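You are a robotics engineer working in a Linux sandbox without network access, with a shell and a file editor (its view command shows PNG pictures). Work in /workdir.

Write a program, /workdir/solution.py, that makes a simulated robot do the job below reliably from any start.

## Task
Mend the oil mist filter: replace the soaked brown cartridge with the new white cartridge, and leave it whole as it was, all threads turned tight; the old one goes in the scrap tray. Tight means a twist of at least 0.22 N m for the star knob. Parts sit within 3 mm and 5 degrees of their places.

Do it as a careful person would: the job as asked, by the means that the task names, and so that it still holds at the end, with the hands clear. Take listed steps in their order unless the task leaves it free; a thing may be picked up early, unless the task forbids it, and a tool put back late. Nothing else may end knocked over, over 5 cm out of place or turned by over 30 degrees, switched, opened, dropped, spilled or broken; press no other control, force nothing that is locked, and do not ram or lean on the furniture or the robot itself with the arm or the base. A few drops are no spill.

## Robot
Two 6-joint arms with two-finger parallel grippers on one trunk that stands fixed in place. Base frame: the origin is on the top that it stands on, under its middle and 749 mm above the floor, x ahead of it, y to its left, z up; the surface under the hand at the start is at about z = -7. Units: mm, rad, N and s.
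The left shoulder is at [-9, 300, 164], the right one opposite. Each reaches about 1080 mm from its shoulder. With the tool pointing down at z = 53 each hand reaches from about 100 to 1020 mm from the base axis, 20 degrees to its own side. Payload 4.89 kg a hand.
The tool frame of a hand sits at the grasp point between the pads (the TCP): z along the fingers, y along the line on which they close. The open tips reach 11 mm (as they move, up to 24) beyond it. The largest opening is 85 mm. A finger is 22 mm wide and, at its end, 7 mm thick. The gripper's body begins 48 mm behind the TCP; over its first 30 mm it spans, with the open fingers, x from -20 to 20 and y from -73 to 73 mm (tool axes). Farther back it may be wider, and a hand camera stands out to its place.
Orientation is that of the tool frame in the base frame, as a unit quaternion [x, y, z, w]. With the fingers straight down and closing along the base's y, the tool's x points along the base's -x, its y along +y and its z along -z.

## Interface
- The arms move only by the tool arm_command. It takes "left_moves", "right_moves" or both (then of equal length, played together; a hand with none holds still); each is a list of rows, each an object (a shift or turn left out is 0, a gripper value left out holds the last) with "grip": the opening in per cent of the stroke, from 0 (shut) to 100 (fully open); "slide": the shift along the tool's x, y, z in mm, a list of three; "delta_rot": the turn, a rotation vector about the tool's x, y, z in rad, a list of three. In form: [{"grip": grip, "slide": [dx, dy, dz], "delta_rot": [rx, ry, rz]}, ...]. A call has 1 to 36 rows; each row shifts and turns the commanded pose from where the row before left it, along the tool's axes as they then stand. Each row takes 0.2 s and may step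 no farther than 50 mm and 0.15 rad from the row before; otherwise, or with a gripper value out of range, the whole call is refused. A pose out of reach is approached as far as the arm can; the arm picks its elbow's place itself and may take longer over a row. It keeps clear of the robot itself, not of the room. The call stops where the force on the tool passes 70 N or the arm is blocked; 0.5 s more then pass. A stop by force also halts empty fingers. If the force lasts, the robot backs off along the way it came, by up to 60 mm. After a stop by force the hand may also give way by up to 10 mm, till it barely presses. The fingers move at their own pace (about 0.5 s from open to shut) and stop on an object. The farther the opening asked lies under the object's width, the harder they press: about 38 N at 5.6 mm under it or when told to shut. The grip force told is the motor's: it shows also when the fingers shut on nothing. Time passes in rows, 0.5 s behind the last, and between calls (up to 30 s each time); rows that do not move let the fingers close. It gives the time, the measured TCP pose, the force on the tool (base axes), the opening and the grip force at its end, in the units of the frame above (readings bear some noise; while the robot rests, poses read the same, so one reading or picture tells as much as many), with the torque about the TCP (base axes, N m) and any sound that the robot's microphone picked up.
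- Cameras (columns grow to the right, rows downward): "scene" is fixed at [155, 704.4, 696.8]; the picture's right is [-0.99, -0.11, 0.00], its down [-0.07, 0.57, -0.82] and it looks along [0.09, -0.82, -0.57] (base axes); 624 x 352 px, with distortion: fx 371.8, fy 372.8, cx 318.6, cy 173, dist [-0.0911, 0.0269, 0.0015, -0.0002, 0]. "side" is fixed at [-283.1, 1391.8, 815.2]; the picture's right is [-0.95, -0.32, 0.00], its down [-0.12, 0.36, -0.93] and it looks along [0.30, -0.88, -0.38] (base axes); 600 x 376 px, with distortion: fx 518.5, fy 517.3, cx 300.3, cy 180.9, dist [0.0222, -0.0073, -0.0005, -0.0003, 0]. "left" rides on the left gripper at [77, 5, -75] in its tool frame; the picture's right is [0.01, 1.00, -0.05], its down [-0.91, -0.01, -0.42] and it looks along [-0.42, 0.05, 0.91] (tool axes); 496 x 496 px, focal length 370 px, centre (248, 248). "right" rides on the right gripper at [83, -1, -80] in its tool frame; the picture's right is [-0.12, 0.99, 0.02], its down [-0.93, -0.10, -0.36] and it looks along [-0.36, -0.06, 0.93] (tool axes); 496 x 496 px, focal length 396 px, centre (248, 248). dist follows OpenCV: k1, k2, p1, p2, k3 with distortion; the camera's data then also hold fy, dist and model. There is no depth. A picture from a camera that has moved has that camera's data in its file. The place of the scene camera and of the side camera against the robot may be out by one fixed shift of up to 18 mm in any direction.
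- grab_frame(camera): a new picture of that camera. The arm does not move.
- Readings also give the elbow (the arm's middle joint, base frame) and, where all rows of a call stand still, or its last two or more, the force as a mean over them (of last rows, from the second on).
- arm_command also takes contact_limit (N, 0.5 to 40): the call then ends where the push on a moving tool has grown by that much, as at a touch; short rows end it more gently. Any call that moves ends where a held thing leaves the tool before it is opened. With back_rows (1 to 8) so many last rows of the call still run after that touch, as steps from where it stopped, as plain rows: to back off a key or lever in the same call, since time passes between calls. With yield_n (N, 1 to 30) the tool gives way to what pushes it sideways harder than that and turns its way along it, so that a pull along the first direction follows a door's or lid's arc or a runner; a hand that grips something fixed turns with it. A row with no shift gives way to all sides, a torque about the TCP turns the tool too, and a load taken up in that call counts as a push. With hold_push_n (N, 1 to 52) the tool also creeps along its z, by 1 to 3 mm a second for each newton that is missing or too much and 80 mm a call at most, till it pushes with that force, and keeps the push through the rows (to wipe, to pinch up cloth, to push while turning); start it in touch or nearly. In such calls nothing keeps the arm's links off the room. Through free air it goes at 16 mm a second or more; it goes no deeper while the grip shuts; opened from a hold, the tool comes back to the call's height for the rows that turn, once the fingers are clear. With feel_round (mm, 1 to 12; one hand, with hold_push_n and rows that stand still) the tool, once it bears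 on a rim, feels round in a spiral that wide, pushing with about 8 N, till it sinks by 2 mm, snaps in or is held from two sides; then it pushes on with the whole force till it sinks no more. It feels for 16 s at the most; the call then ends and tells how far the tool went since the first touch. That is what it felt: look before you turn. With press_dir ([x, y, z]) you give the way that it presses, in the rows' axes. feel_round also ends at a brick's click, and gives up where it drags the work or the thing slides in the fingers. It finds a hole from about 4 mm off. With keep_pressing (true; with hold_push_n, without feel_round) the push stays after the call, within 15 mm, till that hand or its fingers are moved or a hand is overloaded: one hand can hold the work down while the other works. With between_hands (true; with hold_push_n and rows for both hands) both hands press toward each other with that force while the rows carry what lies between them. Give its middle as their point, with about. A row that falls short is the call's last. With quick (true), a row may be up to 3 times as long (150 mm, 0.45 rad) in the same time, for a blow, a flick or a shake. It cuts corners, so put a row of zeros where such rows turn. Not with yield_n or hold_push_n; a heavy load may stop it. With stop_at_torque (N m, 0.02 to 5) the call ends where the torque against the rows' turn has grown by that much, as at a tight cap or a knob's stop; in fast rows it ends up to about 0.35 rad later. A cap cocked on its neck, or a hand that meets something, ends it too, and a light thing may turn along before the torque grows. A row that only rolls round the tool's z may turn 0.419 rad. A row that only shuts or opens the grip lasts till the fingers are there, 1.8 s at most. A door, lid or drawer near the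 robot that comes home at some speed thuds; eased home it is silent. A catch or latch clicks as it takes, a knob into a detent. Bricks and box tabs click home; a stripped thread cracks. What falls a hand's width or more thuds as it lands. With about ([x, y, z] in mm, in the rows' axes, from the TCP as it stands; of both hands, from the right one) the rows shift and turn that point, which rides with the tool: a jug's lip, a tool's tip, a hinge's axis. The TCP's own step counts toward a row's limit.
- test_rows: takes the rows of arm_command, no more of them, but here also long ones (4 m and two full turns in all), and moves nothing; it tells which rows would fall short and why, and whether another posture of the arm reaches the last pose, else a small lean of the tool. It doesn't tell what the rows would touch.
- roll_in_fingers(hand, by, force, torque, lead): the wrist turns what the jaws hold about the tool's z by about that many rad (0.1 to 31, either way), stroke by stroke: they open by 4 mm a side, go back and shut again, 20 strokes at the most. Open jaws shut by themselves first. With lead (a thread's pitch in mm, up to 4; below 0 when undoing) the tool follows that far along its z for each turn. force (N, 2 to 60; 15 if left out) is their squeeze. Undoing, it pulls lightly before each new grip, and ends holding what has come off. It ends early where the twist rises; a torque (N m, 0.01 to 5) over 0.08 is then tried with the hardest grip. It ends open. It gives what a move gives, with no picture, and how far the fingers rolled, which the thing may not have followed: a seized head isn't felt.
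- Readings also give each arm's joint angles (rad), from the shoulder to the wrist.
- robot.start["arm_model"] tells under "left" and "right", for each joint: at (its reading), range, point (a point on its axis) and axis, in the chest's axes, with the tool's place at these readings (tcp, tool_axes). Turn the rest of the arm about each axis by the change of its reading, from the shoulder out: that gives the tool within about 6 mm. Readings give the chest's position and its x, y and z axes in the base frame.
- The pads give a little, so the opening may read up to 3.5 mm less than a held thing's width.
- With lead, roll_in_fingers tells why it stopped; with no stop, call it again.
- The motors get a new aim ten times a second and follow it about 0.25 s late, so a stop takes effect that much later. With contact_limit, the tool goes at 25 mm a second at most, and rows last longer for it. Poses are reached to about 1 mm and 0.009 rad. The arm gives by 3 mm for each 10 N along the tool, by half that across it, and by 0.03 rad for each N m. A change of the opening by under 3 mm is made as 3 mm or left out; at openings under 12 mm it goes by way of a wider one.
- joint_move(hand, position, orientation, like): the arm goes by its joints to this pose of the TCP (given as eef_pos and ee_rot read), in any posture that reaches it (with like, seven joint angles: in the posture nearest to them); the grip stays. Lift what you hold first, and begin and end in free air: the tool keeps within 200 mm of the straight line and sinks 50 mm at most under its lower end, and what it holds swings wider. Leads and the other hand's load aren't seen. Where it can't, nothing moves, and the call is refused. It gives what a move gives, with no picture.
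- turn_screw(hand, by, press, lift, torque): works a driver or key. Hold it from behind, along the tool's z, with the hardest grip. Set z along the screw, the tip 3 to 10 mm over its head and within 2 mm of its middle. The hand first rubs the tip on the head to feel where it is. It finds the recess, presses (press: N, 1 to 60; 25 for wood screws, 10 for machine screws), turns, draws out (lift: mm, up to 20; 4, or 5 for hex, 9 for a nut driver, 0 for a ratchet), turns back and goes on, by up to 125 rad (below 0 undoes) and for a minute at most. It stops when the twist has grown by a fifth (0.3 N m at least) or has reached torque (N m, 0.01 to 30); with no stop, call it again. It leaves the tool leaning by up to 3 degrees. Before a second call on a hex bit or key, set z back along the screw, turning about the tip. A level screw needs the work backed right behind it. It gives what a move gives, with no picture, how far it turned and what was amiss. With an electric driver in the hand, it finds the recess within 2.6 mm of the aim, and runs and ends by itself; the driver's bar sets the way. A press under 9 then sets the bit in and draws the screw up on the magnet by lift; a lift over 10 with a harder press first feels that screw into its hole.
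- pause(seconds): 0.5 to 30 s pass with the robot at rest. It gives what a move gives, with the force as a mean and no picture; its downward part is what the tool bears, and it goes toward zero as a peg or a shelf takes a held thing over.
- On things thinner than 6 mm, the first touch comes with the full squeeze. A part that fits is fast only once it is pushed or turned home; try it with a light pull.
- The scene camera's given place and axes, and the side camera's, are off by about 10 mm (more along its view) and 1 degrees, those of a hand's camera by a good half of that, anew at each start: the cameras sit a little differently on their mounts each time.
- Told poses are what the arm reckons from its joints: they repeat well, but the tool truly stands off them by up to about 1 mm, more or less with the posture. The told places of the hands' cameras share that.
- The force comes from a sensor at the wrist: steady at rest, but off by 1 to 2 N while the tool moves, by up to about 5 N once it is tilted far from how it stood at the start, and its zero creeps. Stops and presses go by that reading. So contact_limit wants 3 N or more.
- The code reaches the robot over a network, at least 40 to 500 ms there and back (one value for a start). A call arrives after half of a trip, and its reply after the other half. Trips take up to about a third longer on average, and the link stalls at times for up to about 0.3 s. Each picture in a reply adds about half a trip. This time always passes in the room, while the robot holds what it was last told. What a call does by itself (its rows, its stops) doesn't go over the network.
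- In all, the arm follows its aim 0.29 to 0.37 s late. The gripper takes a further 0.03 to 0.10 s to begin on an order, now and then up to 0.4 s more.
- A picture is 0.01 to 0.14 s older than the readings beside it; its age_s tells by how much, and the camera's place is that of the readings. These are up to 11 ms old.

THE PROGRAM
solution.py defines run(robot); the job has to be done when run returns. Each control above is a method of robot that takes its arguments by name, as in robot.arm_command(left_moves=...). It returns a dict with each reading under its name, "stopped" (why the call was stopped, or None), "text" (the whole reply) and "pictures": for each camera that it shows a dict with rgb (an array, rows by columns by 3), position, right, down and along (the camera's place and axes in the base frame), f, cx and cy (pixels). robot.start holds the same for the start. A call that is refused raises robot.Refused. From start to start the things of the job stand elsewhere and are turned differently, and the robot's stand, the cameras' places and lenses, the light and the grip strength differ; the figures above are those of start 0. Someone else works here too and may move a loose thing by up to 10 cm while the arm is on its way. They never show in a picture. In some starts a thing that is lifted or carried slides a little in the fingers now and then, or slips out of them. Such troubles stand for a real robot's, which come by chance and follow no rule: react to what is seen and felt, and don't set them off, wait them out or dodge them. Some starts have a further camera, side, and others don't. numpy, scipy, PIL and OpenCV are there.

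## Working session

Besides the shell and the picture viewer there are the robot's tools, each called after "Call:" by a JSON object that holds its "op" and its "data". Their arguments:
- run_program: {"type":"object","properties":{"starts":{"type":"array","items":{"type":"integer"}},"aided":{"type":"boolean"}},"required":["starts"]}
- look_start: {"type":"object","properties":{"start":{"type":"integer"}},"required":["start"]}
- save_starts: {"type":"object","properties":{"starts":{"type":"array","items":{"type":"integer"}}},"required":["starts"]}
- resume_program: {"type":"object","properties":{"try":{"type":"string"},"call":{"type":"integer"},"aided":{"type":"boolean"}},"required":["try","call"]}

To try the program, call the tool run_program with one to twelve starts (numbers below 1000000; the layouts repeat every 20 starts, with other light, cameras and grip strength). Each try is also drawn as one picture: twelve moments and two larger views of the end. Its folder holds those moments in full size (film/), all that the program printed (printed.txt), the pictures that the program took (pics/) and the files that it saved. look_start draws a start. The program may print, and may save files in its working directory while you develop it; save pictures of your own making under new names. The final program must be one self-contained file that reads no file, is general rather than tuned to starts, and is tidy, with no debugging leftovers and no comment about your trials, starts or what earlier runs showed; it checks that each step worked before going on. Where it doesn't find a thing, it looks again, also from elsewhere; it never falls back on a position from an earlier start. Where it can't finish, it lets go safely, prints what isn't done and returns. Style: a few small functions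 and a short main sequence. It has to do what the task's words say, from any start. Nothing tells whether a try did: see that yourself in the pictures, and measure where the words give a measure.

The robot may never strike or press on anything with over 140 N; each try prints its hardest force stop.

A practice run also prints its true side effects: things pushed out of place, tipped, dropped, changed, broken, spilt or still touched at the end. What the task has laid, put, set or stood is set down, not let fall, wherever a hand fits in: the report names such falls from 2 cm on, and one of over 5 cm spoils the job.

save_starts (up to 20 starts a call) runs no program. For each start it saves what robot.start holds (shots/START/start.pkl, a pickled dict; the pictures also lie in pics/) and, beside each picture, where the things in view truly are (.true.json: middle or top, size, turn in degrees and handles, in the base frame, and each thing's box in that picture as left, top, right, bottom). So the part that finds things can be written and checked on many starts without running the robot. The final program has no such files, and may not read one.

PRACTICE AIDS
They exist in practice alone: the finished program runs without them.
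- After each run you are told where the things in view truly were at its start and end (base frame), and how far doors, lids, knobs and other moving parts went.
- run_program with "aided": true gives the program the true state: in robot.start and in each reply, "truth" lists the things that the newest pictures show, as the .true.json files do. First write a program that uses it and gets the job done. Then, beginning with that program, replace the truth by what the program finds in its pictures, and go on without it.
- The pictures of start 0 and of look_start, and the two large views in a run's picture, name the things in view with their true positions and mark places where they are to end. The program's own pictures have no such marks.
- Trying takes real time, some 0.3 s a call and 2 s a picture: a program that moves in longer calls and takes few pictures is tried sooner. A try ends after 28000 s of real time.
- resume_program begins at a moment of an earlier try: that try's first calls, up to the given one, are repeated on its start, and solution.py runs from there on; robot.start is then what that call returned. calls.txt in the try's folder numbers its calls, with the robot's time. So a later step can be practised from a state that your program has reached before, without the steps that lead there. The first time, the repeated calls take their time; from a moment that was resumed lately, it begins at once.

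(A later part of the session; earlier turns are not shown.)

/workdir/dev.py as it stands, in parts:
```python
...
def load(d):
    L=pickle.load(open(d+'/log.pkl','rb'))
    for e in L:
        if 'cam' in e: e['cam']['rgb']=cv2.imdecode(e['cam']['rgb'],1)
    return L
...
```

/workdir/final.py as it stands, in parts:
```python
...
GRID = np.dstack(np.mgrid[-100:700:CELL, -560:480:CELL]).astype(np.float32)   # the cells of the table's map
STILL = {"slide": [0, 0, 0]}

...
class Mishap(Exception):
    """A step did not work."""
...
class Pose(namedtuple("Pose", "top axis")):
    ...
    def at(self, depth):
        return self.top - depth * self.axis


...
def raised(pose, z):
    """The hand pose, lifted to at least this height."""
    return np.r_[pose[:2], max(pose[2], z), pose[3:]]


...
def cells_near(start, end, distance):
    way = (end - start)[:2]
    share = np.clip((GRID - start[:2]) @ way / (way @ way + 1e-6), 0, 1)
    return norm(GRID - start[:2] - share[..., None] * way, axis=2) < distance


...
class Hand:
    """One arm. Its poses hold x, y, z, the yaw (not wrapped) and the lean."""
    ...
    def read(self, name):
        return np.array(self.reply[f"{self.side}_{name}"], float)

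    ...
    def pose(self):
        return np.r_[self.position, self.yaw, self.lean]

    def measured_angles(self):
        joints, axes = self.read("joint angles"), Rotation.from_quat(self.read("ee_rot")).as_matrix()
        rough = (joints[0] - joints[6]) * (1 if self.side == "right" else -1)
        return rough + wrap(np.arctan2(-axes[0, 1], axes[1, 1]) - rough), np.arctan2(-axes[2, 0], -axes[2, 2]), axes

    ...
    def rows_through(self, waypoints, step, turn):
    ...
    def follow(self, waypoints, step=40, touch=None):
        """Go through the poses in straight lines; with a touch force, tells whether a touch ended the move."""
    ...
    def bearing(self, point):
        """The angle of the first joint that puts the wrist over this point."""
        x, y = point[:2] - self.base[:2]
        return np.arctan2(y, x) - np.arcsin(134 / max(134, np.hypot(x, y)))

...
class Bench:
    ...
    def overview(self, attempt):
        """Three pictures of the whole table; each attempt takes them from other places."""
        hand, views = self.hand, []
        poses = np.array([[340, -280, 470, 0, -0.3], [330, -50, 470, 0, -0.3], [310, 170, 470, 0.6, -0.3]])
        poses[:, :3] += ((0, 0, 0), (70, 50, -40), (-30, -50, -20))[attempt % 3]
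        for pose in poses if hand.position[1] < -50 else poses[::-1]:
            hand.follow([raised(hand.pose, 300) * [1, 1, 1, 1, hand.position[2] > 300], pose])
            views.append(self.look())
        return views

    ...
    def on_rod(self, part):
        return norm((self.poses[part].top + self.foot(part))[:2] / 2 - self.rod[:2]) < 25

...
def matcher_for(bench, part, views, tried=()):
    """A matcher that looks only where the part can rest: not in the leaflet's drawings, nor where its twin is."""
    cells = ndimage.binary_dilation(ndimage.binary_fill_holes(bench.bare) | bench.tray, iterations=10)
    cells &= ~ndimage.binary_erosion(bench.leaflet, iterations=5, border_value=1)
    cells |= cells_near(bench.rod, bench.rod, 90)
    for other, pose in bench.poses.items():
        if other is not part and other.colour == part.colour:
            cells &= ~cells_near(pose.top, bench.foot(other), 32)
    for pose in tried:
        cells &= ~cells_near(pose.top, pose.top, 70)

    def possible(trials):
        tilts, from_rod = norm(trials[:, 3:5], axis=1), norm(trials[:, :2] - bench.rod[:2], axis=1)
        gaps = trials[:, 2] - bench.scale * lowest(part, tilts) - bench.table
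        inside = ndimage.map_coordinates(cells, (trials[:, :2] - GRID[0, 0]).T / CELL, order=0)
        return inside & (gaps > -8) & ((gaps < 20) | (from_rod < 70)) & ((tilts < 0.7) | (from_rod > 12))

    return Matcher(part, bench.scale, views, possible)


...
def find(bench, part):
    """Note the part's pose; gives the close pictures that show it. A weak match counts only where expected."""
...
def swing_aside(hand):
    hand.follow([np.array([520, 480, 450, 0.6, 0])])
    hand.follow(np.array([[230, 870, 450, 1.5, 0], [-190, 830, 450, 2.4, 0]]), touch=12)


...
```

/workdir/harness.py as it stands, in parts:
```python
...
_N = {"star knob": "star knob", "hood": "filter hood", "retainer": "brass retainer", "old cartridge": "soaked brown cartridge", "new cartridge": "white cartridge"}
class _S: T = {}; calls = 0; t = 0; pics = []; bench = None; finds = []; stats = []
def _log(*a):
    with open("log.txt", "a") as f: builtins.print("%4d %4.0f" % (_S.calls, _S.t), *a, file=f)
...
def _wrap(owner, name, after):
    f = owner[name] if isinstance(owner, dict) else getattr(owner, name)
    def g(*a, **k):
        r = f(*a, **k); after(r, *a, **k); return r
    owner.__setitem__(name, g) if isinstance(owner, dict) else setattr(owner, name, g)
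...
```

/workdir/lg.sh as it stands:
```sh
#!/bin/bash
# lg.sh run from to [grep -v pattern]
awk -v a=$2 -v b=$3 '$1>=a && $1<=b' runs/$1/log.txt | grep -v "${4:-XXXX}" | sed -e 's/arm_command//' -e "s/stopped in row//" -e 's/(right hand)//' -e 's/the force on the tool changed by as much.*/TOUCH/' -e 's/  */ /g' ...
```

```bash
cd /workdir && python - <<'E'
s=open('final.py').read()
def rep(a,b,n=1):
    global s
    assert s.count(a)==n,(s.count(a),a)
    s=s.replace(a,b)
rep('cells &= ~cells_near(pose.top, pose.top, 70)','cells &= ~cells_near(pose.top, pose.top, 130)')
rep('''        poses = np.array([[340, -280, 470, 0, -0.3], [330, -50, 470, 0, -0.3], [310, 170, 470, 0.6, -0.3]])
        poses[:, :3] += ((0, 0, 0), (70, 50, -40), (-30, -50, -20))[attempt % 3]
''','''        poses = OVERVIEWS[attempt % len(OVERVIEWS)]
''')
rep('''STILL = {''','''OVERVIEWS = np.array([[[340, -280, 470, 0, -0.3], [330, -50, 470, 0, -0.3], [310, 170, 470, 0.6, -0.3]],
                      [[430, -400, 430, -0.3, -0.2], [440, -30, 430, 0.3, -0.2], [420, 260, 400, 0.7, -0.1]],
                      [[300, -220, 440, 0.2, -0.5], [280, 0, 440, 0.2, -0.5], [290, 170, 440, 0, -0.4]]])
STILL = {''')
open('final.py','w').write(s)
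E
cat > drop.py <<'E'

# ---------------------------------------------------------------- forced drops (development only)
class _D: at = None; rng = None; done = set(); P = 0.5
def _plan(r, b, p, v):
    if _D.rng is None: _D.rng = np.random.default_rng(int(abs(b.rod[0] * 1000)) + _SEED)
    key = (p.name, b.on_rod(p)); _D.at = None
    if key not in _D.done and not b.poses[p].fallen:
        _D.done.add(key)
        if _D.rng.random() < _D.P: _D.at = ("wait", _D.rng.uniform(0.5, 11))
def _arm(r, b):
    if _D.at: _D.at = ("t", _S.t + _D.at[1])
_wrap(_G, "grasp", _plan); _wrap(_G, "lift", _arm)
_play = Hand.play
def _dplay(self, rows, **guard):
    b = _S.bench
    if _D.at and _D.at[0] == "t" and b.held is not None and "hold_push_n" not in guard and "slide" in rows[0]:
        k = int((_D.at[1] - _S.t) / 0.2)
        if k < len(rows):
            k = max(k, 0); _D.at = None
            rows = [dict(r) for r in rows[:k + 3]] + [STILL]; rows[k]["grip"] = float(min(100, (self.read("width") + 12) / 0.85))
            _play(self, rows, **guard); _play(self, [STILL] * 4)
            self.yaw, self.lean, self.aim = self.measured_angles(); at = self.position
            self.reply = self.robot.pause(seconds=8); self.reply["right_width"] = 0.0
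            for cam in ("scene", "side"):
                with suppress(Exception): self.robot.grab_frame(camera=cam)
            t = _S.T[_N[b.held.name]]
            _log("DROP", b.held.name, "from", at.round(), "rests", t["centre"], "tilt", t["tilt"])
            raise Mishap("drop")
    return _play(self, rows, **guard)
Hand.play = _dplay
def print(*a):
    _log("PRINT", *a)
    if not a[0].startswith("Trying"): builtins.print(str(a[0])[:70])
E
(cat final.py harness.py; echo "_SEED = 0"; cat drop.py) > solution.py
cat > sm.sh <<'E'
#!/bin/bash
# sm.sh RUNPREFIX : one-line events
for d in runs/$1_*; do echo "== ${d#runs/} $(grep END $d/log.txt | sed 's/  */ /g')"; grep "DROP\|PRINT\|Error" $d/log.txt | grep -v "again: drop\|is mended" | sed -e 's/  */ /g' -e 's/\.0//g' -e 's/\[ /[/g' -e 's/PRINT //' -e 's/stopped in row [0-9]* (right hand): //' -e 's/Trying the //' -e 's/; the commanded.*//' | cut -c1-${2:-100}; done
E
chmod +x sm.sh
```

```text
(no output)
```

Call:
{"op": "run_program", "data": {"starts": [2,4,6,7,8,9,10,11,18,23], "aided": true}}

```text
start 2: the program ran to its end; ended at 439 s after 185 calls; force stops 0; side effects: mist hood is still touched; picture: runs/018_start2/film.png
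truly, at the start (base frame, mm): white cartridge middle [302.0, -229.0, 28.0], turned -166.0 degrees; brass retainer middle [295.0, -79.0, 136.0], turned -60.0 degrees; filter hood middle [295.0, -79.0, 112.0], turned -60.0 degrees; star knob middle [295.0, -79.0, 189.0], turned 128.0 degrees; soaked brown cartridge middle [295.0, -79.0, 88.0], turned -60.0 degrees; mist scrap top [110.0, 208.0, -6.0], turned -75.0 degrees; leaflet middle [448.0, 95.0, 115.0], turned -61.0 degrees
truly, at the end (base frame, mm): white cartridge middle [302.0, -229.0, 28.0], turned -166.0 degrees; brass retainer middle [295.0, -79.0, 136.0], turned -60.0 degrees; filter hood middle [107.0, -26.0, 31.0], turned -135.0 degrees; star knob middle [155.0, -144.0, 3.0], turned 36.0 degrees; soaked brown cartridge middle [295.0, -79.0, 88.0], turned -60.0 degrees; mist scrap top [108.0, 211.0, -6.0], turned -76.0 degrees; leaflet middle [448.0, 95.0, 115.0], turned -61.0 degrees
Stopped: the arm fell short of its aim. Not done: take off the hood; t

start 4: the program ran to its end; ended at 1266 s after 615 calls; force stops 0; side effects: mist cartridge old was dropped, not set down; mist retainer was dropped, not set down; mist hood was dropped, not set down; picture: runs/018_start4/film.png
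truly, at the start (base frame, mm): white cartridge middle [251.0, 8.0, 25.0], turned -66.0 degrees; brass retainer middle [247.0, -120.0, 119.0], turned -102.0 degrees; filter hood middle [247.0, -120.0, 98.0], turned -102.0 degrees; star knob middle [247.0, -120.0, 163.0], turned -102.0 degrees; soaked brown cartridge middle [247.0, -120.0, 77.0], turned -102.0 degrees; mist scrap top [278.0, 239.0, -4.0], turned -89.0 degrees; leaflet middle [473.0, -254.0, 126.0], turned -100.0 degrees; scrap tray middle [278.0, 239.0, 6.0], turned -89.0 degrees
truly, at the end (base frame, mm): white cartridge middle [248.0, -120.0, 77.0], turned -26.0 degrees; filter hood middle [247.0, -120.0, 98.0], turned 109.0 degrees; star knob middle [247.0, -120.0, 163.0], turned 149.0 degrees; soaked brown cartridge middle [297.0, 226.0, 29.0], turned -92.0 degrees; mist scrap top [278.0, 239.0, -4.0], turned -89.0 degrees; scrap tray middle [278.0, 239.0, 6.0], turned -89.0 degrees
The filter is mended and the old cartridge is in the tray.

start 6: the program ran to its end; ended at 989 s after 509 calls; force stops 0; side effects: none; picture: runs/018_start6/film.png
truly, at the start (base frame, mm): white cartridge middle [269.0, 29.0, 32.0], turned 30.0 degrees; brass retainer middle [274.0, -158.0, 132.0], turned -101.0 degrees; filter hood middle [274.0, -158.0, 110.0], turned -101.0 degrees; star knob middle [274.0, -158.0, 179.0], turned -101.0 degrees; soaked brown cartridge middle [274.0, -158.0, 88.0], turned -101.0 degrees; mist scrap top [322.0, 188.0, 1.0], turned -86.0 degrees; leaflet middle [533.0, -149.0, 122.0], turned -106.0 degrees
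truly, at the end (base frame, mm): white cartridge middle [275.0, -158.0, 88.0], turned -10.0 degrees; filter hood middle [274.0, -158.0, 110.0], turned 149.0 degrees; star knob middle [274.0, -158.0, 179.0], turned -93.0 degrees; soaked brown cartridge middle [325.0, 190.0, 36.0], turned -39.0 degrees; mist scrap top [322.0, 188.0, 1.0], turned -86.0 degrees; scrap tray middle [322.0, 188.0, 12.0], turned -86.0 degrees; leaflet middle [533.0, -149.0, 122.0], turned -106.0 degrees
The filter is mended and the old cartridge is in the tray.

start 7: the program ran to its end; ended at 973 s after 521 calls; force stops 0; side effects: none; picture: runs/018_start7/film.png
truly, at the start (base frame, mm): white cartridge middle [417.0, -78.0, 26.0], turned -3.0 degrees; brass retainer middle [324.0, -72.0, 120.0], turned -78.0 degrees; filter hood middle [324.0, -72.0, 99.0], turned -78.0 degrees; star knob middle [324.0, -72.0, 164.0], turned -78.0 degrees; soaked brown cartridge middle [324.0, -72.0, 79.0], turned -78.0 degrees; mist scrap top [290.0, 137.0, -2.0], turned 99.0 degrees; leaflet middle [570.0, -48.0, 131.0], turned -78.0 degrees
truly, at the end (base frame, mm): white cartridge middle [324.0, -72.0, 79.0], turned 48.0 degrees; brass retainer middle [324.0, -72.0, 120.0], turned -5.0 degrees; filter hood middle [324.0, -72.0, 99.0], turned -26.0 degrees; star knob middle [324.0, -72.0, 164.0], turned 113.0 degrees; soaked brown cartridge middle [292.0, 135.0, 31.0], turned -24.0 degrees; mist scrap top [290.0, 137.0, -2.0], turned 99.0 degrees; scrap tray middle [290.0, 137.0, 10.0], turned 99.0 degrees; leaflet middle [571.0, -48.0, 131.0], turned -78.0 degrees
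The filter is mended and the old cartridge is in the tray.

start 8: the program ran to its end; ended at 502 s after 226 calls; force stops 0; side effects: none; picture: runs/018_start8/film.png
truly, at the start (base frame, mm): white cartridge middle [244.0, -203.0, 27.0], turned -141.0 degrees; brass retainer middle [264.0, -74.0, 132.0], turned -98.0 degrees; filter hood middle [264.0, -74.0, 109.0], turned -98.0 degrees; star knob middle [264.0, -74.0, 181.0], turned -98.0 degrees; soaked brown cartridge middle [264.0, -74.0, 86.0], turned -98.0 degrees; mist scrap top [345.0, 118.0, -5.0], turned -78.0 degrees; leaflet middle [532.0, -114.0, 129.0], turned -98.0 degrees
truly, at the end (base frame, mm): white cartridge middle [244.0, -203.0, 27.0], turned -141.0 degrees; brass retainer middle [264.0, -74.0, 132.0], turned -98.0 degrees; filter hood middle [241.0, -601.0, 30.0], turned -112.0 degrees; soaked brown cartridge middle [264.0, -74.0, 86.0], turned -98.0 degrees; mist scrap top [345.0, 118.0, -5.0], turned -78.0 degrees; scrap tray middle [345.0, 118.0, 7.0], turned -78.0 degrees
Stopped: the arm fell short of its aim. Not done: take off the hood; t

start 9: the program ran to its end; ended at 275 s after 137 calls; force stops 0; side effects: none; picture: runs/018_start9/film.png
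truly, at the start (base frame, mm): white cartridge middle [165.0, -78.0, 35.0], turned -111.0 degrees; brass retainer middle [316.0, -147.0, 143.0], turned -103.0 degrees; filter hood middle [316.0, -147.0, 119.0], turned -103.0 degrees; star knob middle [316.0, -147.0, 196.0], turned -77.0 degrees; soaked brown cartridge middle [316.0, -147.0, 95.0], turned -103.0 degrees; mist scrap top [404.0, 68.0, 1.0], turned 23.0 degrees; leaflet middle [584.0, -189.0, 139.0], turned -102.0 degrees; scrap tray middle [404.0, 68.0, 12.0], turned 23.0 degrees
truly, at the end (base frame, mm): white cartridge middle [165.0, -78.0, 35.0], turned -111.0 degrees; filter hood middle [316.0, -147.0, 119.0], turned -103.0 degrees; star knob middle [239.0, -241.0, 10.0], turned -12.0 degrees; soaked brown cartridge middle [316.0, -147.0, 95.0], turned -103.0 degrees; mist scrap top [404.0, 68.0, 1.0], turned 23.0 degrees; leaflet middle [584.0, -189.0, 139.0], turned -102.0 degrees; scrap tray middle [404.0, 68.0, 12.0], turned 23.0 degrees
Stopped: the arm fell short of its aim. Not done: take off the knob; t

start 10: the program ran to its end; ended at 320 s after 154 calls; force stops 0; side effects: mist knob on the floor; picture: runs/018_start10/film.png
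truly, at the start (base frame, mm): white cartridge middle [328.0, 23.0, 28.0], turned -112.0 degrees; brass retainer middle [300.0, -113.0, 128.0], turned -90.0 degrees; filter hood middle [300.0, -113.0, 106.0], turned -90.0 degrees; star knob middle [300.0, -113.0, 175.0], turned 131.0 degrees; soaked brown cartridge middle [300.0, -113.0, 84.0], turned -90.0 degrees; mist scrap top [275.0, 242.0, -3.0], turned -96.0 degrees; leaflet middle [483.0, -14.0, 116.0], turned -92.0 degrees
truly, at the end (base frame, mm): white cartridge middle [328.0, 23.0, 28.0], turned -112.0 degrees; brass retainer middle [300.0, -113.0, 128.0], turned -90.0 degrees; filter hood middle [300.0, -113.0, 106.0], turned -90.0 degrees; soaked brown cartridge middle [300.0, -113.0, 84.0], turned -90.0 degrees; mist scrap top [275.0, 242.0, -3.0], turned -96.0 degrees; scrap tray middle [275.0, 242.0, 8.0], turned -96.0 degrees; leaflet middle [483.0, -14.0, 116.0], turned -92.0 degrees
Stopped: the arm fell short of its aim. Not done: take off the knob; t

start 11: the program ran to its end; ended at 1207 s after 654 calls; force stops 0; side effects: none; picture: runs/018_start11/film.png
truly, at the start (base frame, mm): white cartridge middle [330.0, 32.0, 28.0], turned -55.0 degrees; brass retainer middle [194.0, -139.0, 122.0], turned -93.0 degrees; filter hood middle [194.0, -139.0, 102.0], turned -93.0 degrees; star knob middle [194.0, -139.0, 166.0], turned -93.0 degrees; soaked brown cartridge middle [194.0, -139.0, 81.0], turned -93.0 degrees; mist scrap top [175.0, 218.0, -1.0], turned -93.0 degrees; leaflet middle [423.0, -266.0, 129.0], turned -97.0 degrees
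truly, at the end (base frame, mm): white cartridge middle [194.0, -138.0, 81.0], turned -137.0 degrees; brass retainer middle [461.0, 60.0, 4.0], turned 101.0 degrees; filter hood middle [195.0, 9.0, 49.0], turned -77.0 degrees; star knob middle [325.0, 164.0, 7.0], turned -141.0 degrees; soaked brown cartridge middle [171.0, 220.0, 32.0], turned -30.0 degrees; mist scrap top [173.0, 216.0, -1.0], turned -92.0 degrees
Stopped: the retainer does not get to its place. Not done: refit the r

start 18: the program ran to its end; ended at 465 s after 223 calls; force stops 0; side effects: mist cartridge old was dropped, not set down; picture: runs/018_start18/film.png
truly, at the start (base frame, mm): white cartridge middle [331.0, 86.0, 31.0], turned -157.0 degrees; brass retainer middle [311.0, -44.0, 137.0], turned -92.0 degrees; filter hood middle [311.0, -44.0, 114.0], turned -92.0 degrees; star knob middle [311.0, -44.0, 187.0], turned -92.0 degrees; soaked brown cartridge middle [311.0, -44.0, 91.0], turned -92.0 degrees; mist scrap top [287.0, 197.0, -2.0], turned 172.0 degrees; leaflet middle [571.0, 1.0, 135.0], turned -90.0 degrees
truly, at the end (base frame, mm): white cartridge middle [331.0, 86.0, 31.0], turned -157.0 degrees; brass retainer middle [155.0, -131.0, 4.0], turned -137.0 degrees; filter hood middle [311.0, -199.0, 55.0], turned -165.0 degrees; star knob middle [160.0, -24.0, 7.0], turned 2.0 degrees; soaked brown cartridge middle [279.0, 201.0, 35.0], turned -114.0 degrees; mist scrap top [287.0, 197.0, -2.0], turned 172.0 degrees; scrap tray middle [287.0, 197.0, 9.0], turned 172.0 degrees; leaflet middle [571.0, 1.0, 135.0], turned -90.0 degrees
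Stopped: the arm fell short of its aim. Not done: put the old cartridg

start 23: the program ran to its end; ended at 553 s after 263 calls; force stops 0; side effects: mist cartridge old was dropped, not set down; picture: runs/018_start23/film.png
truly, at the start (base frame, mm): white cartridge middle [273.0, 50.0, 33.0], turned -49.0 degrees; brass retainer middle [256.0, -78.0, 138.0], turned -82.0 degrees; filter hood middle [256.0, -78.0, 115.0], turned -82.0 degrees; star knob middle [256.0, -78.0, 188.0], turned -129.0 degrees; soaked brown cartridge middle [256.0, -78.0, 92.0], turned -82.0 degrees; mist scrap top [150.0, 187.0, 1.0], turned 92.0 degrees; leaflet middle [473.0, -71.0, 124.0], turned -74.0 degrees
truly, at the end (base frame, mm): white cartridge middle [273.0, 50.0, 33.0], turned -49.0 degrees; brass retainer middle [347.0, -305.0, 6.0], turned -92.0 degrees; filter hood middle [134.0, 40.0, 56.0], turned 62.0 degrees; star knob middle [271.0, -230.0, 9.0], turned 47.0 degrees; soaked brown cartridge middle [166.0, -28.0, 29.0], turned -31.0 degrees; mist scrap top [150.0, 187.0, 1.0], turned 92.0 degrees; leaflet middle [473.0, -71.0, 124.0], turned -74.0 degrees
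Stopped: the arm fell short of its aim. Not done: put the old cartridg
```

```bash
cd /workdir; ./sm.sh 018 90
```

```text
== 018_start10  154 320 END cpu 43 pics 34
 105 232 DROP star knob from [221. -114. 233.] rests [-1650, 918, -737] tilt 0
 152 318 Stopped: the arm fell short of its aim. Not done: take off the knob; take off the
== 018_start11  654 1207 END cpu 101 pics 139
 118 250 DROP star knob from [194. 10. 70.] rests [196, 10, 205] tilt 0
 145 294 star knob again: the fingers missed it
 174 340 star knob again: the fingers missed it
 320 590 DROP retainer from [274. -30. 168.] rests [274, -29, 4] tilt 0
 428 781 DROP retainer from [199. -132. 227.] rests [461, 60, 4] tilt 0
 464 849 retainer again: the fingers met something on the way down
 484 889 retainer again: the fingers met something on the way down
 506 932 retainer again: the fingers met something on the way down
 529 976 retainer again: the fingers met something on the way down
 548 1011 retainer again: the fingers met something on the way down
 573 1056 retainer again: the fingers met something on the way down
 595 1100 retainer again: the fingers met something on the way down
 620 1147 retainer again: the fingers met something on the way down
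 642 1187 retainer again: the fingers met something on the way down
 651 1202 Stopped: the retainer does not get to its place. Not done: refit the retainer; r
== 018_start18  223 465 END cpu 24 pics 46
 219 459 DROP old cartridge from [289. 197. 294.] rests [279, 201, 35] tilt 0
 221 463 Stopped: the arm fell short of its aim. Not done: put the old cartridge in the tr
== 018_start2  185 438 END cpu 65 pics 44
 133 310 DROP hood from [224. 60. 116.] rests [225, 61, 52] tilt 0
 183 436 Stopped: the arm fell short of its aim. Not done: take off the hood; take off the
== 018_start23  263 553 END cpu 63 pics 64
 175 369 DROP retainer from [346. -305. 41.] rests [347, -305, 6] tilt 0
 215 440 DROP old cartridge from [186. 100. 295.] rests [166, -28, 29] tilt 99
 261 551 Stopped: the arm fell short of its aim. Not done: put the old cartridge in the tr
== 018_start4  615 1266 END cpu 98 pics 125
 147 334 DROP hood from [194. -34. 373.] rests [25, 231, 28] tilt 90
 236 525 DROP retainer from [183. -16. 370.] rests [195, -47, 6] tilt 17
 268 588 DROP retainer from [157. 23. 372.] rests [217, 112, 0] tilt 0
 291 632 retainer again: the held thing left the tool
 331 709 DROP old cartridge from [283. 244. 103.] rests [297, 226, 29] tilt 0
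 374 783 DROP new cartridge from [249. -56. 268.] rests [324, -26, 16] tilt 90
== 018_start6  509 989 END cpu 78 pics 103
 184 370 DROP retainer from [309. -315. 102.] rests [297, -320, 6] tilt 0
 335 640 hood again: the held thing left the tool
== 018_start7  521 973 END cpu 51 pics 105
 107 233 DROP star knob from [185. -106. 61.] rests [188, -106, 5] tilt 0
 227 440 DROP old cartridge from [294. 139. 79.] rests [292, 135, 31] tilt 0
 264 509 DROP new cartridge from [339. -74. 267.] rests [418, -77, 244] tilt 0
 342 648 DROP retainer from [324. -73. 224.] rests [324, -72, 120] tilt 0
 420 782 DROP star knob from [324. -72. 193.] rests [324, -72, 170] tilt 0
== 018_start8  226 502 END cpu 76 pics 49
 109 249 DROP star knob from [236. 1. 245.] rests [273, 76, 3] tilt 180
 181 397 DROP hood from [311. -295. 118.] rests [241, -601, 30] tilt 90
 224 500 Stopped: the arm fell short of its aim. Not done: take off the hood; take off the
== 018_start9  137 275 END cpu 20 pics 27
 99 236 DROP star knob from [314. -272. 256.] rests [239, -241, 10] tilt 180
 133 271 star knob again: the arm fell short of its aim
 135 273 Stopped: the arm fell short of its aim. Not done: take off the knob; take off the
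```

```bash
cd /workdir && ./lg.sh 018_start9 99 140 | cut -c1-160; echo; ./lg.sh 018_start18 205 230| cut -c1-160; echo; ./lg.sh 018_start2 126 190| cut -c1-160; tail -8 runs/018_start9/calls.txt | cut -c1-250
```

```text
 99 236 DROP star knob from [314. -272. 256.] rests [239.0, -241.0, 10.0] tilt 180
 99 236 PRINT Trying the star knob again: drop
 114 260 near star knob [25, 26] 0.03 [321.1 -260.8 27.4] tilt 25.2 err [84.9 -15.2 5.9] tilt 180
 114 260 search star knob [25, 26] 0.60 [239.8 -241.3 -2.2] tilt 177.4 err [0.7 0.3 0.5] tilt 180
 114 260 FOUND star knob [239.8 -241.3 -2.2] seat [-76.9 -94. -212. ] tilt 177.4 err [0.7 0.3 0.5] tilt 180
 115 260 test right hand would fall short: row 3, 4 (row 3: the arm would meet the robot's body; short by 71.0 mm and 0.279 rad; no clear posture reaches the la
 116 260 test right hand would fall short: row 3, 4 (row 3: the arm would meet the robot's body; short by 62.0 mm and 0.297 rad; no clear posture reaches the la
 117 260 test right hand would fall short: row 3, 4 (row 3: the arm would meet the robot's body; short by 58.0 mm and 0.192 rad; no clear posture reaches the la
 118 260 test right hand would fall short: row 3, 4 (row 3: the arm would meet the robot's body; short by 43.0 mm and 0.192 rad; no clear posture reaches the la
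 119 260 test right hand would fall short: row 4 (row 4: the arm would meet the robot's body; short by 29.0 mm and 0.192 rad; another posture of the arm reaches
 120 260 test right hand would fall short: row 8 (row 8: the arm would meet the robot's body; short by 67.0 mm and 0.052 rad; another posture of the arm reaches
 121 260 test right hand would fall short: row 7, 8, 9 (row 7: the arm would meet the robot's body; short by 11.0 mm and 0.332 rad; another posture of the arm r
 122 260 test right hand would fall short: row 3, 4, 5 (row 3: the arm would meet the robot's body; short by 20.0 mm and 0.122 rad; no clear posture reaches the
 123 260 test right hand would fall short: row 3, 4 (row 3: the arm would meet the robot's body; short by 46.0 mm and 0.122 rad; no clear posture reaches the la
 124 260 test right hand would fall short: row 7, 8, 9 (row 7: the arm would meet the robot's body; short by 11.0 mm and 0.314 rad; another posture of the arm r
 125 260 test right hand would fall short: row 3, 4 (row 3: the arm would meet the robot's body; short by 82.0 mm and 0.349 rad; no clear posture reaches the la
 126 260 test right hand would fall short: row 3, 4 (row 3: the arm would meet the robot's body; short by 29.0 mm and 0.122 rad; no clear posture reaches the la
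 127 260 test right hand would fall short: row 8, 9 (row 8: the arm would meet the robot's body; short by 68.0 mm and 0.035 rad; another posture of the arm reac
 128 260 test right hand would fall short: row 7, 8 (row 7: the arm would meet the robot's body; short by 2.0 mm and 0.052 rad; another posture of the arm reach
 129 260 test right hand would fall short: row 7, 8, 9 (row 7: the arm would meet the robot's body; short by 12.0 mm and 0.367 rad; another posture of the arm r
 130 260 test right hand would fall short: row 3, 4, 5 (row 3: the arm would meet the robot's body; short by 18.0 mm and 0.087 rad; no clear posture reaches the
 131 260 test right hand would fall short: row 4, 5 (row 4: the arm would meet the robot's body; short by 53.0 mm and 0.349 rad; another posture of the arm reac
 132 260 choose star knob [243.7 -249. 22.9] yaw 2.03 lean 0.50 room [10. 7. 32. 117. 138.]
 133 271 PRINT Trying the star knob again: the arm fell short of its aim
 135 273 PRINT Stopped: the arm fell short of its aim. Not done: take off the knob; take off the hood; take off the retainer; put the old cartridge in the tray;
 137 275 END cpu 20 pics 27

 206 427 near old cartridge [43] 0.69 [311.8 -44.6 129.4] tilt 2.4 err [-0.4 -1.6 1.8] tilt 0
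 206 427 near old cartridge [41, 42, 43] 0.65 [311.6 -44.5 128.1] tilt 0.3 err [0.7 -0.4 0.5] tilt 0
 211 437 PICKED old cartridge w 53.9 [5.3 -0. -7.3] [-0.4 -1.2 0. ]
 213 444 choose old cartridge [287.2 197.1 64.4] yaw 1.01 lean -0.60 room [21. 22. 108. 165. 123.]
 215 449 [288.6, 196.9, 293.9] w 66.1 F [-0.6, -1.5, -0.2] Tz -0.08 ['heard: thud']
 219 459 DROP old cartridge from [289. 197. 294.] rests [279.0, 201.0, 35.0] tilt 0
 219 459 PRINT Trying the old cartridge again: drop
 221 463 PRINT Stopped: the arm fell short of its aim. Not done: put the old cartridge in the tray; fit the new cartridge; refit the retainer; refit the hood; s
 223 465 END cpu 24 pics 46

 133 310 DROP hood from [224. 60. 116.] rests [225.0, 61.0, 52.0] tilt 0
 133 310 PRINT Trying the hood again: drop
 149 336 near hood [33, 34] 0.05 [196.9 66.1 129.6] tilt 39.7 err [95.7 52.4 51.5] tilt 90
 149 336 search hood [33, 34] 0.45 [61.4 15.3 32.8] tilt 90.4 err [-2.5 -3.1 2.2] tilt 90
 155 352 search hood [35, 36, 37] 0.51 [64.6 16.6 25.7] tilt 91.0 err [1.6 -0.9 -4.3] tilt 90
 162 375 near hood [38, 39] 0.44 [62.2 16.5 36.5] tilt 90.7 err [-0.9 -1.1 6.2] tilt 90
 162 375 search hood [38, 39] 0.39 [119. -358.8 5.9] tilt 144.3 err [-10.2 -305.8 24.6] tilt 90
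 162 375 search hood [35, 36, 37] 0.25 [440.2 -52.5 4.4] tilt 130.3 err [377.4 -12.4 13. ] tilt 90
 169 406 near hood [40, 41] 0.26 [438.5 -53. 8.4] tilt 128.3 err [377.9 -14.9 15.3] tilt 90
 169 406 search hood [40, 41] 0.26 [160.2 221.2 129. ] tilt 42.4 err [52.4 206. 52.8] tilt 90
 169 406 search hood [35, 36, 37] 0.27 [48.8 -341.4 47.4] tilt 81.0 err [2.2 -318.1 6.7] tilt 90
 170 406 test right hand would fall short: row 6, 7, 8 (row 6: the arm would meet the robot's body; short by 30.0 mm and 0.157 rad; no clear posture reaches the
 171 406 test right hand would fall short: row 7, 8, 9 (row 7: the arm would meet the robot's body; short by 50.0 mm and 0.279 rad; no clear posture reaches the
 172 406 test right hand would fall short: row 6, 7, 8 (row 6: the arm would meet the robot's body; short by 24.0 mm and 0.105 rad; no clear posture reaches the
 173 406 test right hand would fall short: row 6, 7, 8 (row 6: the arm would meet the robot's body; short by 18.0 mm and 0.07 rad; no clear posture reaches the 
 174 406 test right hand would fall short: row 8, 9, 10 (row 8: the arm would meet the robot's body; short by 64.0 mm and 0.384 rad; no clear posture reaches th
 175 406 test right hand would fall short: row 8, 9, 10 (row 8: the arm would meet the robot's body; short by 67.0 mm and 0.454 rad; no clear posture reaches th
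 176 406 test right hand would fall short: row 6, 7, 8 (row 6: the arm would meet the robot's body; short by 23.0 mm and 0.07 rad; no clear posture reaches the 
 177 406 test right hand would fall short: row 8, 9, 10, 11 (row 8: the arm would meet the robot's body; short by 18.0 mm and 0.14 rad; no clear posture reaches
 178 406 test right hand would fall short: row 6, 7, 8 (row 6: the arm would meet the robot's body; short by 30.0 mm and 0.07 rad; no clear posture reaches the 
 183 436 PRINT Stopped: the arm fell short of its aim. Not done: take off the hood; take off the retainer; put the old cartridge in the tray; fit the new cartri
 185 438 END cpu 65 pics 44
130 268.2 s test_rows
131 268.4 s test_rows
132 268.6 s test_rows
133 271.1 s arm_command
134 272.1 s arm_command
135 273.1 s arm_command
136 274.2 s arm_command
137 275.2 s arm_command
```

```bash
cd /workdir && cat > exp3.py <<'E'

def run(robot):
    h = Hand(robot, "right"); np.set_printoptions(suppress=True, precision=2)
    print(h.pose, h.read("joint angles"))
    for d in ([0,0,65,0,0],[0,0,20,0,0],[30,0,0,0,0],[0,0,0,0,0.2],[0,0,0,0,-0.2]):
        print(d, robot.test_rows(right_moves=h.rows_through([h.pose + d], 100, 0.45))["text"][:130])
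E
cat final.py exp3.py > solution.py; tail -6 runs/018_start18/calls.txt
```

```text
218 459.0 s grab_frame
219 459.3 s grab_frame
220 460.6 s arm_command
221 462.8 s arm_command
222 464.0 s arm_command
223 465.0 s arm_command
```

Call:
{"op": "resume_program", "data": {"try": "018_start9", "call": 133}}

```text
start 9: the program ran to its end; ended at 272 s after 5 calls; force stops 0; side effects: none; picture: runs/019_start9/film.png
truly, at the start (base frame, mm): white cartridge middle [165.0, -78.0, 35.0], turned -111.0 degrees; brass retainer middle [316.0, -147.0, 143.0], turned -103.0 degrees; filter hood middle [316.0, -147.0, 119.0], turned -103.0 degrees; star knob middle [316.0, -147.0, 196.0], turned -77.0 degrees; soaked brown cartridge middle [316.0, -147.0, 95.0], turned -103.0 degrees; mist scrap top [404.0, 68.0, 1.0], turned 23.0 degrees; leaflet middle [584.0, -189.0, 139.0], turned -102.0 degrees; scrap tray middle [404.0, 68.0, 12.0], turned 23.0 degrees
truly, at the end (base frame, mm): white cartridge middle [165.0, -78.0, 35.0], turned -111.0 degrees; brass retainer middle [316.0, -147.0, 143.0], turned -103.0 degrees; filter hood middle [316.0, -147.0, 119.0], turned -103.0 degrees; star knob middle [239.0, -241.0, 10.0], turned -12.0 degrees; soaked brown cartridge middle [316.0, -147.0, 95.0], turned -103.0 degrees; mist scrap top [404.0, 68.0, 1.0], turned 23.0 degrees; leaflet middle [584.0, -189.0, 139.0], turned -102.0 degrees; scrap tray middle [404.0, 68.0, 12.0], turned 23.0 degrees
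[ 254.4  -253.2   100.2     1.88    0.42] [-0.29 -0.68  0.    2.64  1.72  1.23 -2.22]
[0, 0, 65, 0, 0] right hand would fall short: row 1 (row 1: the arm would meet the robot's body; short by 64.0 mm and 0.0 rad; another posture of t
[0, 0, 20, 0, 0] right hand would fall short: row 1 (row 1: the arm would meet the robot's body; short by 19.0 mm and 0.0 rad; no clear posture rea
[30, 0, 0, 0, 0] every row is in reach
[0, 0, 0, 0, 0.2] right hand would fall short: row 1 (row 1: the arm would meet the robot's body; short by 0.0 mm and 0.209 rad; no clear posture re
[0, 0, 0, 0, -0.2] every row is in reach
```

Call:
{"op": "resume_program", "data": {"try": "018_start18", "call": 219}}

```text
start 18: the program ran to its end; ended at 460 s after 5 calls; force stops 0; side effects: mist cartridge old was dropped, not set down; picture: runs/020_start18/film.png
truly, at the start (base frame, mm): white cartridge middle [331.0, 86.0, 31.0], turned -157.0 degrees; brass retainer middle [311.0, -44.0, 137.0], turned -92.0 degrees; filter hood middle [311.0, -44.0, 114.0], turned -92.0 degrees; star knob middle [311.0, -44.0, 187.0], turned -92.0 degrees; soaked brown cartridge middle [311.0, -44.0, 91.0], turned -92.0 degrees; mist scrap top [287.0, 197.0, -2.0], turned 172.0 degrees; leaflet middle [571.0, 1.0, 135.0], turned -90.0 degrees
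truly, at the end (base frame, mm): white cartridge middle [331.0, 86.0, 31.0], turned -157.0 degrees; brass retainer middle [155.0, -131.0, 4.0], turned -137.0 degrees; filter hood middle [311.0, -199.0, 55.0], turned -165.0 degrees; star knob middle [160.0, -24.0, 7.0], turned 2.0 degrees; soaked brown cartridge middle [279.0, 201.0, 35.0], turned -114.0 degrees; mist scrap top [287.0, 197.0, -2.0], turned 172.0 degrees; scrap tray middle [287.0, 197.0, 9.0], turned 172.0 degrees; leaflet middle [571.0, 1.0, 135.0], turned -90.0 degrees
[288.6  196.8  293.7    1.01  -0.6 ] [1.01 0.86 0.   0.43 0.69 1.57 0.  ]
[0, 0, 65, 0, 0] right hand would fall short: row 1 (row 1: joint 3 at its end (1 is at the shoulder); short by 23.0 mm and 0.0 rad; no clear postu
[0, 0, 20, 0, 0] every row is in reach
[30, 0, 0, 0, 0] every row is in reach
[0, 0, 0, 0, 0.2] every row is in reach
[0, 0, 0, 0, -0.2] right hand would fall short: row 1 (row 1: joint 3 at its end (1 is at the shoulder); short by 1.0 mm and 0.105 rad; no clear post
```

```bash
cd /workdir && cat > exp3.py <<'E'

def run(robot):
    import re, pickle
    swing_aside(Hand(robot, "left"))
    h = Hand(robot, "right"); R = []
    h.follow([np.array([350, -100, 350, 0.5, 0])])
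    for z in (30, 250):
        for x in range(-100, 700, 40):
            for y in range(-760, 520, 40):
                p = np.array([x, y, z, 0, 0.]); p[3] = h.bearing(p)
                via = np.array([350, y, 250, 0, 0.]) if y < 300 else np.array([350, 250, 250, 0, 0.]); via[3] = h.bearing(via)
                t = robot.test_rows(right_moves=h.rows_through([via, raised(p, 100), p], 100, 0.45))["text"]
                R.append((x, y, z, t[:200]))
    pickle.dump(R, open("reach.pkl", "wb"))
E
cat final.py exp3.py > solution.py
```

```text
(no output)
```

Call:
{"op": "run_program", "data": {"starts": [9], "aided": true}}

```text
start 9: the program ran to its end; ended at 248 s after 1283 calls; force stops 0; side effects: none; picture: runs/021_start9/film.png
truly, at the start (base frame, mm): white cartridge middle [165.0, -78.0, 35.0], turned -111.0 degrees; brass retainer middle [316.0, -147.0, 143.0], turned -103.0 degrees; filter hood middle [316.0, -147.0, 119.0], turned -103.0 degrees; star knob middle [316.0, -147.0, 196.0], turned -77.0 degrees; soaked brown cartridge middle [316.0, -147.0, 95.0], turned -103.0 degrees; mist scrap top [404.0, 68.0, 1.0], turned 23.0 degrees; leaflet middle [584.0, -189.0, 139.0], turned -102.0 degrees; scrap tray middle [404.0, 68.0, 12.0], turned 23.0 degrees
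truly, at the end (base frame, mm): white cartridge middle [165.0, -78.0, 35.0], turned -111.0 degrees; brass retainer middle [316.0, -147.0, 143.0], turned -103.0 degrees; filter hood middle [316.0, -147.0, 119.0], turned -103.0 degrees; star knob middle [316.0, -147.0, 196.0], turned -77.0 degrees; soaked brown cartridge middle [316.0, -147.0, 95.0], turned -103.0 degrees; mist scrap top [404.0, 68.0, 1.0], turned 23.0 degrees; leaflet middle [584.0, -189.0, 139.0], turned -102.0 degrees; scrap tray middle [404.0, 68.0, 12.0], turned 23.0 degrees
```

```bash
cd /workdir && python - <<'E'
import pickle,glob
R=pickle.load(open(sorted(glob.glob('runs/*_start9/reach.pkl'))[-1],'rb'))
D={(x,y,z):t for x,y,z,t in R}
def c(t): return '.' if 'every' in t else 'B' if 'body' in t else 'O' if 'other arm' in t else 'j' if 'joint' in t else 'S' if 'itself' in t else '?'
print('y from -760 to 480 step 40 (y=0 at col 19)')
for x in range(-100,700,40): print('%4d'%x,'   '.join(''.join(c(D[x,y,z]) for y in range(-760,520,40)) for z in (30,250)))
print(set(t[t.find('('):][7:50] for t in D.values() if c(t)=='?'))
E
```

```text
y from -760 to 480 step 40 (y=0 at col 19)
-100 ....BBBBBBBBBB....BBBBBB....OOOO   .....BBBBBBBB.....BBBBBB.....OOO
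 -60 ....BBBBBBBBBB....BBBBBB...BOOOO   .....B?BBBBBB.....BBBBBB.....OOO
 -20 ...BBBBBBBBBBBB...BBBBBB...OOOOO   .....jBBBBBBB.....BB.B.......OOO
  20 ...BBBBBBBBBBBB...BBBBBB...OOOOO   ......?BBBBBB.....BB........OOOO
  60 ...BBBBBBBBBBBB..BBBB......OOOOO   ......BBBBBB................OOOO
 100 ...BBBBBBBBBBBB...BB.......OOOOO   ......?BBBBB................OOOO
 140 ...BBBBBBBBBBBB............OOOOO   ......BBBBB?................OOOO
 180 ....BBBBBBBBBB.............BOOOO   .......BBBB..................OOO
 220 ....BBBBBBBBBB...............OOO   .......BBB....................Oj
 260 .....BBBBBBBB.................OO   ..............................jj
 300 ........BB.....................j   ..............................jj
 340 ...............................j   .............................jjj
 380 ..............................jj   .............................jjj
 420 ..............................jj   .............................jjj
 460 .............................jjj   ............................jjjj
 500 .............................jjj   ............................jjjj
 540 ............................jjjj   ...........................jjjjj
 580 ............................jjjj   ..........................jjjjjj
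 620 ...........................jjjjj   .........................jjjjjjj
 660 ..........................jjjjjj   .........................jjjjjjj
{" the arm can't take that pose from this pos", ": the arm can't take that pose from this po"}
```

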